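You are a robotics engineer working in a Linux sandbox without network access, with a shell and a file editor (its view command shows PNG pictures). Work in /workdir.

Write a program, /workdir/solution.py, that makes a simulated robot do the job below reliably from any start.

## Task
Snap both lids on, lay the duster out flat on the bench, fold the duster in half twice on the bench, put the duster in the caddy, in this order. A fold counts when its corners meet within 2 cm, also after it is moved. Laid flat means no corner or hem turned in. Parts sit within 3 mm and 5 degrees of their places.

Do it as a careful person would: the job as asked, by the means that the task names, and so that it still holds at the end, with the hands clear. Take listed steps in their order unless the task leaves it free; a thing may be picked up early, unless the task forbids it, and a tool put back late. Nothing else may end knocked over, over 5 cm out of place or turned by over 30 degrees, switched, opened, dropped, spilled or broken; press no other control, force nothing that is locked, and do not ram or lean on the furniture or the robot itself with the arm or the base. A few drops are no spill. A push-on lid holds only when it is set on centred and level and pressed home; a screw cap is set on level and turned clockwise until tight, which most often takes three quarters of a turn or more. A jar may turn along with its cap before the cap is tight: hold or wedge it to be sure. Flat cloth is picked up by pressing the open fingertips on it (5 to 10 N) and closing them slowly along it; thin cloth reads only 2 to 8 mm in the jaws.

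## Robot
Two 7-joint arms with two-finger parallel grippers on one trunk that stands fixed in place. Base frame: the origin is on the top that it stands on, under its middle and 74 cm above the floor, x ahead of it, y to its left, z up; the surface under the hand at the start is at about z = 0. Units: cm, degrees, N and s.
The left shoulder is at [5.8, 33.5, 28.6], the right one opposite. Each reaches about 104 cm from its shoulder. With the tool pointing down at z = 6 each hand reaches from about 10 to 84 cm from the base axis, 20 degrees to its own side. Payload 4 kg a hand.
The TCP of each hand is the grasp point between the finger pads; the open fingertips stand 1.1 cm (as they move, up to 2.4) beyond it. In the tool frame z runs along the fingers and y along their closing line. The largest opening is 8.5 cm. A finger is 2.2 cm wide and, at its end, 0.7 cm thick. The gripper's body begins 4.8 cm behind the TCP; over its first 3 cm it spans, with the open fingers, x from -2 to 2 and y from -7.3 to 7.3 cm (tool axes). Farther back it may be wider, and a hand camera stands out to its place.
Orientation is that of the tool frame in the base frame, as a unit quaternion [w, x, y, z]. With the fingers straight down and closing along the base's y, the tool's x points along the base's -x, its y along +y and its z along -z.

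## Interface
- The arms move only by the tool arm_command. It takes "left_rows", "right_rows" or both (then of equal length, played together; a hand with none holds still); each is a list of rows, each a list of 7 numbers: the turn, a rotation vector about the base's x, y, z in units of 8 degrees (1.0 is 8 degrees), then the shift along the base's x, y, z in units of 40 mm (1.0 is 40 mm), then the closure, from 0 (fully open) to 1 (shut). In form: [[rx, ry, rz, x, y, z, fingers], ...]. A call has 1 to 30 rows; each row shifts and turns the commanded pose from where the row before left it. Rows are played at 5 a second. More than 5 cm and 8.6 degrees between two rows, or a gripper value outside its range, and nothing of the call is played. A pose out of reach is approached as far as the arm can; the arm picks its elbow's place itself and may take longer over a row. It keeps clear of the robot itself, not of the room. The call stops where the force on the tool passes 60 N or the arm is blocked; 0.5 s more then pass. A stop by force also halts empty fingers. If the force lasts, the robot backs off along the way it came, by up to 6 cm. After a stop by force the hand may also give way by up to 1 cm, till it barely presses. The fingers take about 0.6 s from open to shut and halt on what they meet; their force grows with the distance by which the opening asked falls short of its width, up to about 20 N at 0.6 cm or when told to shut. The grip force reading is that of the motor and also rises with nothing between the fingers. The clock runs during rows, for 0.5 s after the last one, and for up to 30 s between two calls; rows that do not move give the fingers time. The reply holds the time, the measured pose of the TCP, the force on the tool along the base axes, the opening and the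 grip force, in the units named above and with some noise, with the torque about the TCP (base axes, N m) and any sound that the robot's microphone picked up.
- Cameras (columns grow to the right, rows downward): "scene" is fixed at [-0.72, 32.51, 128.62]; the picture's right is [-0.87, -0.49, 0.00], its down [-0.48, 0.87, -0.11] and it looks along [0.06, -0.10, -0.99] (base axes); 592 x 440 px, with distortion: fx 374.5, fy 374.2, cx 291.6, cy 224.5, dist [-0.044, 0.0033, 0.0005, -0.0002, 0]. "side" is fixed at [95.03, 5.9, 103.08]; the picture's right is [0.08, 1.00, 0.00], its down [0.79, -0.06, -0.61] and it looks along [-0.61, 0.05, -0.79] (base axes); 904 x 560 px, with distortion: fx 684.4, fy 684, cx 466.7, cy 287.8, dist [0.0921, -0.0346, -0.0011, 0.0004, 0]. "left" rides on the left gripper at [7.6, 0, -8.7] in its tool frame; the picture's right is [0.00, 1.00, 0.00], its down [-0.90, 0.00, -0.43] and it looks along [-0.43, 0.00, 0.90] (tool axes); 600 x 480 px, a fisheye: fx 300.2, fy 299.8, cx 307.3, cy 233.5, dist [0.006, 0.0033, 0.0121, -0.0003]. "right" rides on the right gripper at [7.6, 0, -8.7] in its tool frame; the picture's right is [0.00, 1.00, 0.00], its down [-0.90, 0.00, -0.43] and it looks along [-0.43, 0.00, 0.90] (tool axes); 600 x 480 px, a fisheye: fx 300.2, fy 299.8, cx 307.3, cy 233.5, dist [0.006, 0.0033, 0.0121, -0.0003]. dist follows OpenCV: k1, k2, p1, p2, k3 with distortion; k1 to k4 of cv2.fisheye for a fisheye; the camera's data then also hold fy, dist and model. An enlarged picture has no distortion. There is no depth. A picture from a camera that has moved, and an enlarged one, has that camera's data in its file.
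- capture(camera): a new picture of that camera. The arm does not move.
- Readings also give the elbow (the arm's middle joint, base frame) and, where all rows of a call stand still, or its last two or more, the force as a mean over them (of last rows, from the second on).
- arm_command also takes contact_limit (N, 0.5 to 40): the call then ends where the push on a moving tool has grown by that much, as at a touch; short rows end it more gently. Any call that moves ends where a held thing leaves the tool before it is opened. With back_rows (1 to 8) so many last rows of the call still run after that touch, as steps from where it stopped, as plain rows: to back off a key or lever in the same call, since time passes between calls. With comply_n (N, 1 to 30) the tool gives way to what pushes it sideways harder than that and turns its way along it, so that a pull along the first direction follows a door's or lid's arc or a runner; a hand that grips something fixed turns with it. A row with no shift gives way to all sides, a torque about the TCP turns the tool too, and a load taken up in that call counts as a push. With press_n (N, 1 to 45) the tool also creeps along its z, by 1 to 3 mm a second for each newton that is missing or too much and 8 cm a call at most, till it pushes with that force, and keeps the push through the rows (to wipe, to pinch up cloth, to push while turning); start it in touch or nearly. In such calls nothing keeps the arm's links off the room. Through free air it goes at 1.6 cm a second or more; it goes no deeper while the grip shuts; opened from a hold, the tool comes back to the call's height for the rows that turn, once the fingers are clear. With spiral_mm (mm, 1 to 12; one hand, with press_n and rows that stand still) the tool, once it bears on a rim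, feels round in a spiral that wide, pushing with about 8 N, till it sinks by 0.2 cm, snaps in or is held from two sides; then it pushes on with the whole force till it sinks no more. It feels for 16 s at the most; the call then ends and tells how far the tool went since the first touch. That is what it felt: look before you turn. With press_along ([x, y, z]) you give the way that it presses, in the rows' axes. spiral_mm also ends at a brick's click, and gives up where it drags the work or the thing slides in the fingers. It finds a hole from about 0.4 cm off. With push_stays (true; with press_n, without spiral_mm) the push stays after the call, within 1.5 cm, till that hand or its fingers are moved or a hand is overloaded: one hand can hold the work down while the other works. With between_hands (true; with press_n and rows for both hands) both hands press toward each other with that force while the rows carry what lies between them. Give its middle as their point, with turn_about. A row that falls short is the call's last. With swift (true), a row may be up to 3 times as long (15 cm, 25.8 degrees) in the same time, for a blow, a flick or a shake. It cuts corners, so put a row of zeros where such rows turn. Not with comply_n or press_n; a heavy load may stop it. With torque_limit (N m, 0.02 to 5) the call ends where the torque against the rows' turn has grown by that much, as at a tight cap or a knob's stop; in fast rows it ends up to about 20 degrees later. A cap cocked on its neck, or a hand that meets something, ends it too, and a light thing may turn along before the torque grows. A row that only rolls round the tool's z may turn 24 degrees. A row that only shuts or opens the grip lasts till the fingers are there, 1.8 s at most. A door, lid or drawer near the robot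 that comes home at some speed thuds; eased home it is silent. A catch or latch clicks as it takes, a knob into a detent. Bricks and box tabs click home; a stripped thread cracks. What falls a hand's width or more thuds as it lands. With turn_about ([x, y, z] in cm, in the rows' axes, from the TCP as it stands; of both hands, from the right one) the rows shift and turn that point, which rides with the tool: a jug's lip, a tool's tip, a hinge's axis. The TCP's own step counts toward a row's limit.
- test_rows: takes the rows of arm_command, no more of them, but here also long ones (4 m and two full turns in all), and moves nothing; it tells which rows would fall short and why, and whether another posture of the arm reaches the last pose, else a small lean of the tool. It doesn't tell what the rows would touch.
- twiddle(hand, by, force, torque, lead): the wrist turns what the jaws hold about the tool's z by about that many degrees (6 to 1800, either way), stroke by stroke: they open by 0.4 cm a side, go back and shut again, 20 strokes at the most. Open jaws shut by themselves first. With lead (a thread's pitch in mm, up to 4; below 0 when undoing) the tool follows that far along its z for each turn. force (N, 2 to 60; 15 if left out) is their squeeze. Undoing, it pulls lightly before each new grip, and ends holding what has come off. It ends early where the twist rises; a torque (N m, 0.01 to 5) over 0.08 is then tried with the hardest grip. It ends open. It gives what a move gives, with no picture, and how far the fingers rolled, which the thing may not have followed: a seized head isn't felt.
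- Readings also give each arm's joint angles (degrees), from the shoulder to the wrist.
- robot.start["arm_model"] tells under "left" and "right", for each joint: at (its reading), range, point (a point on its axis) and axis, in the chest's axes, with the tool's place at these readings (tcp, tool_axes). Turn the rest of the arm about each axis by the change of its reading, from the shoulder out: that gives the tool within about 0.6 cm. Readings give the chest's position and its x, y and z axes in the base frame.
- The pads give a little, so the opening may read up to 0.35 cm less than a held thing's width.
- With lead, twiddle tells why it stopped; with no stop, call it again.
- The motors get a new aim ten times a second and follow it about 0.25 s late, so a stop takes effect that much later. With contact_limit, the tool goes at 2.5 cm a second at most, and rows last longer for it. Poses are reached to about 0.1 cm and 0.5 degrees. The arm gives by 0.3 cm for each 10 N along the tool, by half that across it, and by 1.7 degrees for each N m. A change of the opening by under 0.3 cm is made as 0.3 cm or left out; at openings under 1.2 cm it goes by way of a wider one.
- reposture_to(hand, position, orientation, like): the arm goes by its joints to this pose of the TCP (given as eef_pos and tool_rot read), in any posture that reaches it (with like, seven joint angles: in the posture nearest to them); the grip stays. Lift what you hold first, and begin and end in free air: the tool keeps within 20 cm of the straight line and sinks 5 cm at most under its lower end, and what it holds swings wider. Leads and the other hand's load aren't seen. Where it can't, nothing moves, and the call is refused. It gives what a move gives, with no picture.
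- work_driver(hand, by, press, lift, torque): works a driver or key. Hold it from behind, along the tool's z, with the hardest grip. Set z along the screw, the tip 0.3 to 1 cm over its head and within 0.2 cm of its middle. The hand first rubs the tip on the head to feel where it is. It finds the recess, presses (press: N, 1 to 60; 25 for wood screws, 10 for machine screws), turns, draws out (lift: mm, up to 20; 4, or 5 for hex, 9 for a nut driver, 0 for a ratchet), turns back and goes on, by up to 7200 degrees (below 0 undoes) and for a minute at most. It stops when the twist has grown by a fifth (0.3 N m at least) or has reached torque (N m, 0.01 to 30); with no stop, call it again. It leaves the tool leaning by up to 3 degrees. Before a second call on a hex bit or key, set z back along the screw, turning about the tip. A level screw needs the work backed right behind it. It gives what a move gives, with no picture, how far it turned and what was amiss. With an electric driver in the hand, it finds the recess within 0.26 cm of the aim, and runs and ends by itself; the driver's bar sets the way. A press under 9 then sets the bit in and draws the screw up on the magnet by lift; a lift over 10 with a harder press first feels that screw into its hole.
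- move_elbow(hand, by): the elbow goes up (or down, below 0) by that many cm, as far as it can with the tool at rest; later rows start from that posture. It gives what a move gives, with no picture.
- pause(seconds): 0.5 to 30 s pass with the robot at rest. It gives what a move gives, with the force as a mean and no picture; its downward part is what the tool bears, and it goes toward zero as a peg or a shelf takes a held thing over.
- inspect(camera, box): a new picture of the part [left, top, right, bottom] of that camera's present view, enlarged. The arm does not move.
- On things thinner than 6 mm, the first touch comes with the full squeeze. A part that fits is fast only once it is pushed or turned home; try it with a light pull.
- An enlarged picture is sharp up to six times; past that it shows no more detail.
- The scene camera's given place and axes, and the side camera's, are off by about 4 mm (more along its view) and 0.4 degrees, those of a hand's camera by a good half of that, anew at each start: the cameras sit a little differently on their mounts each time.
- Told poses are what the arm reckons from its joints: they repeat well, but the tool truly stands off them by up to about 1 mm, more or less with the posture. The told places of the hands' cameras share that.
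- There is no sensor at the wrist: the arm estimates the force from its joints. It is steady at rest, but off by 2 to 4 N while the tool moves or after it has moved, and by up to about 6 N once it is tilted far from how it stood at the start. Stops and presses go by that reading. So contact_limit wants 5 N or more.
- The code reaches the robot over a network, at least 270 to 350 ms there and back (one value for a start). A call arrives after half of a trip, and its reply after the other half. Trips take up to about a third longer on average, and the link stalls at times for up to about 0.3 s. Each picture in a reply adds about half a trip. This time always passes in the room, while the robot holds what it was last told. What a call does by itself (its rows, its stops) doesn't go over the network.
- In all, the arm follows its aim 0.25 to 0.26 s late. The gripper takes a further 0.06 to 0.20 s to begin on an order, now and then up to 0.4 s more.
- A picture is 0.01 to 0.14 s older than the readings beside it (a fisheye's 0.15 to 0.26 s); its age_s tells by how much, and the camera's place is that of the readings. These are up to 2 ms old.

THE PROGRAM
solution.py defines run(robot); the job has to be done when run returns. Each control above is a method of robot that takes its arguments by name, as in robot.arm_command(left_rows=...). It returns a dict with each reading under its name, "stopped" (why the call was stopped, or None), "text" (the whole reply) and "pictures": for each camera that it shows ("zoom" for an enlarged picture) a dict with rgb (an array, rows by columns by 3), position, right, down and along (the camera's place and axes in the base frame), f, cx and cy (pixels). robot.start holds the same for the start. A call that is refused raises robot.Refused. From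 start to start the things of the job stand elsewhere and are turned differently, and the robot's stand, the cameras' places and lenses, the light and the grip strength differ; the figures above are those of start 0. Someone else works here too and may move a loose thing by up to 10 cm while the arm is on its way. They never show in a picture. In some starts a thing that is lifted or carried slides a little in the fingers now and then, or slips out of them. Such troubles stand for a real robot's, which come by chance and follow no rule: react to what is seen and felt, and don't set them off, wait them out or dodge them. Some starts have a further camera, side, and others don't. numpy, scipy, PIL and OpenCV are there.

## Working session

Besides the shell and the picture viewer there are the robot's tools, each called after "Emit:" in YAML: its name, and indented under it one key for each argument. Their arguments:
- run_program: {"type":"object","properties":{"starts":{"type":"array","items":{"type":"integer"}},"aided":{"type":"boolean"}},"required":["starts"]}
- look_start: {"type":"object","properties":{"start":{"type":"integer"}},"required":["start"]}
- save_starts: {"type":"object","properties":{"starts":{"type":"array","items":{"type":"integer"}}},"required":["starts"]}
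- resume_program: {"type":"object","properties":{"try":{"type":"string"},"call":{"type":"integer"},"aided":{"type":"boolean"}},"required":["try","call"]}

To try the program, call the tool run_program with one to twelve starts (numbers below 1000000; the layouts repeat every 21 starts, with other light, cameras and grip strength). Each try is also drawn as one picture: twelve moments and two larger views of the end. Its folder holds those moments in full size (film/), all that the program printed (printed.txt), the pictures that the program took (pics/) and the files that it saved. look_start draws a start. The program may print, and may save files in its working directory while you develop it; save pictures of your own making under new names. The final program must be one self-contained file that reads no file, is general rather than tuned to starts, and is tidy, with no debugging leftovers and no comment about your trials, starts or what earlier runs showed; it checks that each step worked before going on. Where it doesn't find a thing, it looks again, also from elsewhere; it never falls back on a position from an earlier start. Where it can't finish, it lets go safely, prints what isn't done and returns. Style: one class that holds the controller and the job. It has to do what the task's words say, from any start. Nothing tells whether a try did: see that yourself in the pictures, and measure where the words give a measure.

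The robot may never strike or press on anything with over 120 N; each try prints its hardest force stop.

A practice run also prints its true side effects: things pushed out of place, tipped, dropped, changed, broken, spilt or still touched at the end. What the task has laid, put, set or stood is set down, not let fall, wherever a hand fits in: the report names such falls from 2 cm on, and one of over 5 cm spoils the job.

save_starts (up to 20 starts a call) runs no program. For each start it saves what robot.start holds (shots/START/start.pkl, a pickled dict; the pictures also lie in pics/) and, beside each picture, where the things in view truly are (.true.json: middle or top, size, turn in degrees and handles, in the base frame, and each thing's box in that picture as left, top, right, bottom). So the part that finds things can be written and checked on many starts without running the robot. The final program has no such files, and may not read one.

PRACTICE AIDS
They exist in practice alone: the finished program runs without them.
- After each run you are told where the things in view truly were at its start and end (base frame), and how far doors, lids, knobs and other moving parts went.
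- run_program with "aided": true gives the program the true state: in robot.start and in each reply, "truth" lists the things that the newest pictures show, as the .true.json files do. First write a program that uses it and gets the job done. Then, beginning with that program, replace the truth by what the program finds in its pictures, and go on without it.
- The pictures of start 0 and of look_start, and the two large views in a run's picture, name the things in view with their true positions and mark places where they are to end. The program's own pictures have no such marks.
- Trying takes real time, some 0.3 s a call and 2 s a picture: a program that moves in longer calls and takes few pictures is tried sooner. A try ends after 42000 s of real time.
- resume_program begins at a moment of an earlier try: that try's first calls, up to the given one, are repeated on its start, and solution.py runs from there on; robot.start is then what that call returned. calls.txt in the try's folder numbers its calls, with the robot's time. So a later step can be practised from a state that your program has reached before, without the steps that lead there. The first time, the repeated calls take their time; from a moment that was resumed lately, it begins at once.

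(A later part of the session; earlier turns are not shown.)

Emit:
run_program:
  starts: [0,2,4,8,14,18,21,23,25,29,35,39]
  aided: true

```text
start 0: the program ran to its end; ended at 197 s after 125 calls; force stops 0; side effects: none; picture: runs/070_start0/film.png
truly, at the start (base frame, cm): pot lid middle [20.3, -20.7, 3.0], turned 28.0 degrees; pot lid middle [39.1, -10.8, 3.0], turned 28.0 degrees; duster middle [29.8, 3.9, 2.4], its own corners [[34.2, 11.5, 0.1], [39.7, 2.2, 0.1], [26.8, 6.6, 5.6], [25.2, 14.1, 0.1]], 20% lying open; bench top [16.5, 35.0, 0.0], turned -90.0 degrees; caddy top [36.5, -28.7, 0.6], turned -152.0 degrees; yellow plug middle [35.8, 75.5, 2.1], turned 90.0 degrees; yellow lead middle [45.3, 79.3, 1.7]; caddy middle [34.8, -25.5, 2.3], turned 28.0 degrees; yellow plug middle [35.8, 83.0, 2.1], turned 90.0 degrees; red plug middle [35.8, 87.5, 2.1], turned 90.0 degrees; red lead middle [45.3, 91.2, 1.7]; red plug middle [35.8, 95.0, 2.1], turned 90.0 degrees
truly, at the end (base frame, cm): pot lid middle [20.3, -20.7, 3.0], turned 28.0 degrees; pot lid middle [39.1, -10.8, 3.0], turned 28.0 degrees; duster middle [29.8, 3.9, 2.4], its own corners [[34.2, 11.5, 0.1], [39.7, 2.2, 0.1], [26.8, 6.6, 5.6], [25.2, 14.1, 0.1]], 20% lying open; bench top [16.5, 35.0, 0.0], turned -90.0 degrees; caddy top [36.5, -28.7, 0.6], turned -152.0 degrees; caddy middle [34.8, -25.5, 2.3], turned 28.0 degrees

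start 2: the program ran to its end; ended at 215 s after 124 calls; force stops 1, the hardest at 65 N; side effects: none; picture: runs/070_start2/film.png
truly, at the start (base frame, cm): pot lid middle [38.7, -5.7, 3.0], turned -86.0 degrees; pot lid middle [40.3, -26.9, 3.0], turned -86.0 degrees; duster middle [32.7, 6.8, 2.1], its own corners [[39.1, 8.1, 0.1], [41.6, 0.7, 0.1], [32.8, 8.2, 6.3], [33.0, 16.3, 0.1]], 23% lying open; bench top [16.5, 35.0, 0.0], turned -90.0 degrees; caddy top [24.9, -17.4, 0.6], turned 94.0 degrees; caddy middle [28.5, -17.1, 2.3], turned -86.0 degrees; yellow plug middle [35.8, 75.5, 2.1], turned 90.0 degrees; yellow lead middle [45.3, 79.3, 1.7]; yellow plug middle [35.8, 83.0, 2.1], turned 90.0 degrees; red plug middle [35.8, 87.5, 2.1], turned 90.0 degrees
truly, at the end (base frame, cm): pot lid middle [38.7, -5.7, 3.0], turned -86.0 degrees; pot lid middle [40.3, -26.9, 3.0], turned -86.0 degrees; duster middle [32.7, 6.8, 2.1], its own corners [[39.1, 8.1, 0.1], [41.6, 0.7, 0.1], [32.8, 8.2, 6.3], [33.0, 16.3, 0.1]], 23% lying open; bench top [16.5, 35.0, 0.0], turned -90.0 degrees; caddy top [24.9, -17.4, 0.6], turned 94.0 degrees; caddy middle [28.5, -17.1, 2.3], turned -86.0 degrees

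start 4: the program ran to its end; ended at 189 s after 117 calls; force stops 0; side effects: none; picture: runs/070_start4/film.png
truly, at the start (base frame, cm): pot lid middle [38.3, -11.5, 3.0], turned -72.0 degrees; pot lid middle [44.8, -31.7, 3.0], turned -72.0 degrees; duster middle [32.8, 6.6, 1.9], its own corners [[38.2, 8.0, 0.7], [41.5, 0.3, 0.4], [32.2, 10.9, 4.3], [24.5, 13.1, 0.4]], 21% lying open; bench top [16.5, 35.0, 0.0], turned -90.0 degrees; caddy top [27.7, -26.1, 0.6], turned 108.0 degrees; yellow plug middle [35.8, 75.5, 2.1], turned 90.0 degrees; yellow lead middle [45.3, 79.3, 1.7]; caddy middle [31.1, -25.0, 2.3], turned -72.0 degrees; yellow plug middle [35.8, 83.0, 2.1], turned 90.0 degrees; red plug middle [35.8, 87.5, 2.1], turned 90.0 degrees; red lead middle [45.3, 91.2, 1.7]
truly, at the end (base frame, cm): pot lid middle [38.3, -11.5, 3.0], turned -72.0 degrees; pot lid middle [44.8, -31.7, 3.0], turned -72.0 degrees; duster middle [32.8, 6.6, 1.9], its own corners [[38.2, 8.0, 0.7], [41.5, 0.3, 0.4], [32.2, 10.9, 4.3], [24.5, 13.1, 0.4]], 21% lying open; bench top [16.5, 35.0, 0.0], turned -90.0 degrees; caddy top [27.7, -26.1, 0.6], turned 108.0 degrees; caddy middle [31.1, -25.0, 2.3], turned -72.0 degrees

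start 8: the program ran to its end; ended at 201 s after 141 calls; force stops 2, the hardest at 64 N; side effects: none; picture: runs/070_start8/film.png
truly, at the start (base frame, cm): pot lid middle [17.8, -27.5, 3.0], turned 48.0 degrees; pot lid middle [32.0, -11.7, 3.0], turned 48.0 degrees; duster middle [30.4, 10.8, 1.8], its own corners [[37.6, 19.2, 0.1], [40.7, 9.0, 0.2], [25.1, 11.3, 0.1], [24.3, 20.0, 0.1]], 26% lying open; bench top [16.5, 35.0, 0.0], turned -90.0 degrees; caddy top [35.8, -29.3, 0.6], turned -132.0 degrees; yellow plug middle [35.8, 75.5, 2.1], turned 90.0 degrees; yellow lead middle [45.3, 79.3, 1.7]; yellow plug middle [35.8, 83.0, 2.1], turned 90.0 degrees; red plug middle [35.8, 87.5, 2.1], turned 90.0 degrees; caddy middle [33.1, -26.9, 2.3], turned 48.0 degrees; red lead middle [45.3, 91.2, 1.7]; red plug middle [35.8, 95.0, 2.1], turned 90.0 degrees; listening rig middle [35.5, 94.5, 7.7], turned 90.0 degrees
truly, at the end (base frame, cm): pot lid middle [17.8, -27.5, 3.0], turned 48.0 degrees; pot lid middle [32.0, -11.7, 3.0], turned 48.0 degrees; duster middle [30.4, 10.8, 1.8], its own corners [[37.6, 19.2, 0.1], [40.7, 9.0, 0.2], [25.1, 11.3, 0.1], [24.3, 20.0, 0.1]], 26% lying open; bench top [16.5, 35.0, 0.0], turned -90.0 degrees; caddy top [35.8, -29.3, 0.6], turned -132.0 degrees; caddy middle [33.1, -26.9, 2.3], turned 48.0 degrees

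start 14: the program ran to its end; ended at 185 s after 112 calls; force stops 1, the hardest at 60 N; side effects: none; picture: runs/070_start14/film.png
truly, at the start (base frame, cm): pot lid middle [47.8, -39.7, 3.0], turned -152.0 degrees; pot lid middle [29.0, -49.6, 3.0], turned -152.0 degrees; duster middle [23.5, -3.5, 2.4], its own corners [[29.7, -3.1, 0.1], [31.5, -10.8, 0.9], [20.5, 0.4, 5.5], [27.0, 5.7, 0.1]], 19% lying open; bench top [16.5, 25.0, 0.0], turned -90.0 degrees; caddy top [31.6, -31.7, 0.6], turned 28.0 degrees; caddy middle [33.3, -34.9, 2.3], turned -152.0 degrees
truly, at the end (base frame, cm): pot lid middle [47.8, -39.7, 3.0], turned -152.0 degrees; pot lid middle [29.0, -49.6, 3.0], turned -152.0 degrees; duster middle [23.5, -3.5, 2.4], its own corners [[29.7, -3.1, 0.1], [31.5, -10.8, 0.9], [20.5, 0.4, 5.5], [27.0, 5.7, 0.1]], 19% lying open; bench top [16.5, 25.0, 0.0], turned -90.0 degrees; caddy top [31.6, -31.7, 0.6], turned 28.0 degrees; caddy middle [33.3, -34.9, 2.3], turned -152.0 degrees

start 18: the program ran to its end; ended at 203 s after 111 calls; force stops 0; side effects: none; picture: runs/070_start18/film.png
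truly, at the start (base frame, cm): pot lid middle [17.8, -24.4, 3.0], turned 1.0 degrees; pot lid middle [39.0, -24.0, 3.0], turned 1.0 degrees; duster middle [33.7, 0.2, 2.0], its own corners [[38.1, 6.0, 0.1], [44.3, -0.3, 0.2], [26.0, 0.9, 0.2], [25.2, 6.3, 0.1]], 21% lying open; bench top [16.5, 30.0, 0.0], turned -90.0 degrees; caddy top [28.7, -38.8, 0.6], turned -179.0 degrees; yellow plug middle [35.8, 70.5, 2.1], turned 90.0 degrees; yellow lead middle [45.3, 74.3, 1.7]; caddy middle [28.6, -35.2, 2.3], turned 1.0 degrees
truly, at the end (base frame, cm): pot lid middle [17.8, -24.4, 3.0], turned 1.0 degrees; pot lid middle [39.0, -24.0, 3.0], turned 1.0 degrees; duster middle [33.7, 0.2, 2.0], its own corners [[38.1, 6.0, 0.1], [44.3, -0.3, 0.2], [26.0, 0.9, 0.2], [25.2, 6.3, 0.1]], 21% lying open; bench top [16.5, 30.0, 0.0], turned -90.0 degrees; caddy top [28.7, -38.8, 0.6], turned -179.0 degrees; caddy middle [28.6, -35.2, 2.3], turned 1.0 degrees

start 21: the program ran to its end; ended at 241 s after 159 calls; force stops 0; side effects: pressed on wallx+ with the arm or base; picture: runs/070_start21/film.png
truly, at the start (base frame, cm): pot lid middle [20.3, -20.7, 3.0], turned 28.0 degrees; pot lid middle [39.1, -10.8, 3.0], turned 28.0 degrees; duster middle [29.8, 3.9, 2.4], its own corners [[34.2, 11.5, 0.1], [39.7, 2.2, 0.1], [26.8, 6.6, 5.6], [25.2, 14.1, 0.1]], 20% lying open; bench top [16.5, 35.0, 0.0], turned -90.0 degrees; caddy top [36.5, -28.7, 0.6], turned -152.0 degrees; caddy middle [34.8, -25.5, 2.3], turned 28.0 degrees; yellow plug middle [35.8, 75.5, 2.1], turned 90.0 degrees
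truly, at the end (base frame, cm): pot lid middle [20.3, -20.7, 3.0], turned 28.0 degrees; pot lid middle [39.1, -10.8, 3.0], turned 28.0 degrees; duster middle [29.8, 3.9, 2.4], its own corners [[34.2, 11.5, 0.1], [39.7, 2.2, 0.1], [26.8, 6.6, 5.6], [25.2, 14.1, 0.1]], 20% lying open; bench top [16.5, 35.0, 0.0], turned -90.0 degrees; caddy top [36.5, -28.7, 0.6], turned -152.0 degrees; caddy middle [34.8, -25.5, 2.3], turned 28.0 degrees

start 23: the program ran to its end; ended at 215 s after 127 calls; force stops 1, the hardest at 63 N; side effects: none; picture: runs/070_start23/film.png
truly, at the start (base frame, cm): pot lid middle [38.7, -5.7, 3.0], turned -86.0 degrees; pot lid middle [40.3, -26.9, 3.0], turned -86.0 degrees; duster middle [32.7, 6.8, 2.1], its own corners [[39.1, 8.1, 0.1], [41.6, 0.7, 0.1], [32.8, 8.2, 6.3], [33.0, 16.3, 0.1]], 23% lying open; bench top [16.5, 35.0, 0.0], turned -90.0 degrees; caddy top [24.9, -17.4, 0.6], turned 94.0 degrees; yellow plug middle [35.8, 75.5, 2.1], turned 90.0 degrees; yellow lead middle [45.3, 79.3, 1.7]; yellow plug middle [35.8, 83.0, 2.1], turned 90.0 degrees; caddy middle [28.5, -17.1, 2.3], turned -86.0 degrees; red plug middle [35.8, 87.5, 2.1], turned 90.0 degrees; red lead middle [45.3, 91.2, 1.7]
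truly, at the end (base frame, cm): pot lid middle [38.7, -5.7, 3.0], turned -86.0 degrees; pot lid middle [40.3, -26.9, 3.0], turned -86.0 degrees; duster middle [32.7, 6.8, 2.1], its own corners [[39.1, 8.1, 0.1], [41.6, 0.7, 0.1], [32.8, 8.2, 6.3], [33.0, 16.3, 0.1]], 23% lying open; bench top [16.5, 35.0, 0.0], turned -90.0 degrees; caddy top [24.9, -17.4, 0.6], turned 94.0 degrees; caddy middle [28.5, -17.1, 2.3], turned -86.0 degrees

start 25: the program ran to its end; ended at 228 s after 146 calls; force stops 0; side effects: none; picture: runs/070_start25/film.png
truly, at the start (base frame, cm): pot lid middle [38.3, -11.5, 3.0], turned -72.0 degrees; pot lid middle [44.8, -31.7, 3.0], turned -72.0 degrees; duster middle [32.8, 6.6, 1.9], its own corners [[38.2, 8.0, 0.7], [41.5, 0.3, 0.4], [32.2, 10.9, 4.3], [24.5, 13.1, 0.4]], 21% lying open; bench top [16.5, 35.0, 0.0], turned -90.0 degrees; caddy top [27.7, -26.1, 0.6], turned 108.0 degrees; caddy middle [31.1, -25.0, 2.3], turned -72.0 degrees; yellow plug middle [35.8, 75.5, 2.1], turned 90.0 degrees; yellow lead middle [45.3, 79.3, 1.7]; yellow plug middle [35.8, 83.0, 2.1], turned 90.0 degrees
truly, at the end (base frame, cm): pot lid middle [38.3, -11.5, 3.0], turned -72.0 degrees; pot lid middle [44.8, -31.7, 3.0], turned -72.0 degrees; duster middle [32.8, 6.6, 1.9], its own corners [[38.2, 8.0, 0.7], [41.5, 0.3, 0.4], [32.2, 10.9, 4.3], [24.5, 13.1, 0.4]], 21% lying open; bench top [16.5, 35.0, 0.0], turned -90.0 degrees; caddy top [27.7, -26.1, 0.6], turned 108.0 degrees; caddy middle [31.1, -25.0, 2.3], turned -72.0 degrees

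start 29: the program ran to its end; ended at 272 s after 183 calls; force stops 3, the hardest at 70 N; side effects: none; picture: runs/070_start29/film.png
truly, at the start (base frame, cm): pot lid middle [17.8, -27.5, 3.0], turned 48.0 degrees; pot lid middle [32.0, -11.7, 3.0], turned 48.0 degrees; duster middle [30.4, 10.8, 1.8], its own corners [[37.7, 19.2, 0.1], [40.7, 8.9, 0.2], [25.1, 11.3, 0.1], [24.3, 20.0, 0.1]], 26% lying open; bench top [16.5, 35.0, 0.0], turned -90.0 degrees; caddy top [35.8, -29.3, 0.6], turned -132.0 degrees; yellow plug middle [35.8, 75.5, 2.1], turned 90.0 degrees; yellow lead middle [45.3, 79.3, 1.7]; yellow plug middle [35.8, 83.0, 2.1], turned 90.0 degrees; red plug middle [35.8, 87.5, 2.1], turned 90.0 degrees; red lead middle [45.3, 91.2, 1.7]; red plug middle [35.8, 95.0, 2.1], turned 90.0 degrees
truly, at the end (base frame, cm): pot lid middle [17.8, -27.5, 3.0], turned 48.0 degrees; pot lid middle [32.0, -11.7, 3.0], turned 48.0 degrees; duster middle [30.4, 10.8, 1.8], its own corners [[37.7, 19.2, 0.1], [40.7, 8.9, 0.2], [25.1, 11.3, 0.1], [24.3, 20.0, 0.1]], 26% lying open; bench top [16.5, 35.0, 0.0], turned -90.0 degrees; caddy top [35.8, -29.3, 0.6], turned -132.0 degrees; caddy middle [33.1, -26.9, 2.3], turned 48.0 degrees

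start 35: the program ran to its end; ended at 220 s after 139 calls; force stops 0; side effects: none; picture: runs/070_start35/film.png
truly, at the start (base frame, cm): pot lid middle [47.8, -39.7, 3.0], turned -152.0 degrees; pot lid middle [29.0, -49.6, 3.0], turned -152.0 degrees; duster middle [23.5, -3.5, 2.4], its own corners [[29.7, -3.1, 0.1], [31.5, -10.8, 0.9], [20.5, 0.4, 5.5], [27.0, 5.7, 0.1]], 19% lying open; bench top [16.5, 25.0, 0.0], turned -90.0 degrees; caddy top [31.6, -31.7, 0.6], turned 28.0 degrees; caddy middle [33.3, -34.9, 2.3], turned -152.0 degrees
truly, at the end (base frame, cm): pot lid middle [47.8, -39.7, 3.0], turned -152.0 degrees; pot lid middle [29.0, -49.6, 3.0], turned -152.0 degrees; duster middle [23.5, -3.5, 2.4], its own corners [[29.7, -3.1, 0.1], [31.5, -10.8, 0.9], [20.5, 0.4, 5.5], [27.0, 5.7, 0.1]], 19% lying open; bench top [16.5, 25.0, 0.0], turned -90.0 degrees; caddy top [31.6, -31.7, 0.6], turned 28.0 degrees; caddy middle [33.3, -34.9, 2.3], turned -152.0 degrees

start 39: the program ran to its end; ended at 227 s after 129 calls; force stops 0; side effects: none; picture: runs/070_start39/film.png
truly, at the start (base frame, cm): pot lid middle [17.8, -24.4, 3.0], turned 1.0 degrees; pot lid middle [39.0, -24.0, 3.0], turned 1.0 degrees; duster middle [33.7, 0.2, 2.0], its own corners [[38.1, 6.0, 0.1], [44.3, -0.3, 0.2], [26.0, 0.9, 0.2], [25.2, 6.3, 0.1]], 21% lying open; bench top [16.5, 30.0, 0.0], turned -90.0 degrees; caddy top [28.7, -38.8, 0.6], turned -179.0 degrees; yellow plug middle [35.8, 70.5, 2.1], turned 90.0 degrees; yellow lead middle [45.3, 74.3, 1.7]
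truly, at the end (base frame, cm): pot lid middle [17.8, -24.4, 3.0], turned 1.0 degrees; pot lid middle [39.0, -24.0, 3.0], turned 1.0 degrees; duster middle [33.7, 0.2, 2.0], its own corners [[38.1, 6.0, 0.1], [44.3, -0.3, 0.2], [26.0, 0.9, 0.2], [25.2, 6.3, 0.1]], 21% lying open; bench top [16.5, 30.0, 0.0], turned -90.0 degrees; caddy top [28.7, -38.8, 0.6], turned -179.0 degrees; caddy middle [28.6, -35.2, 2.3], turned 1.0 degrees
```

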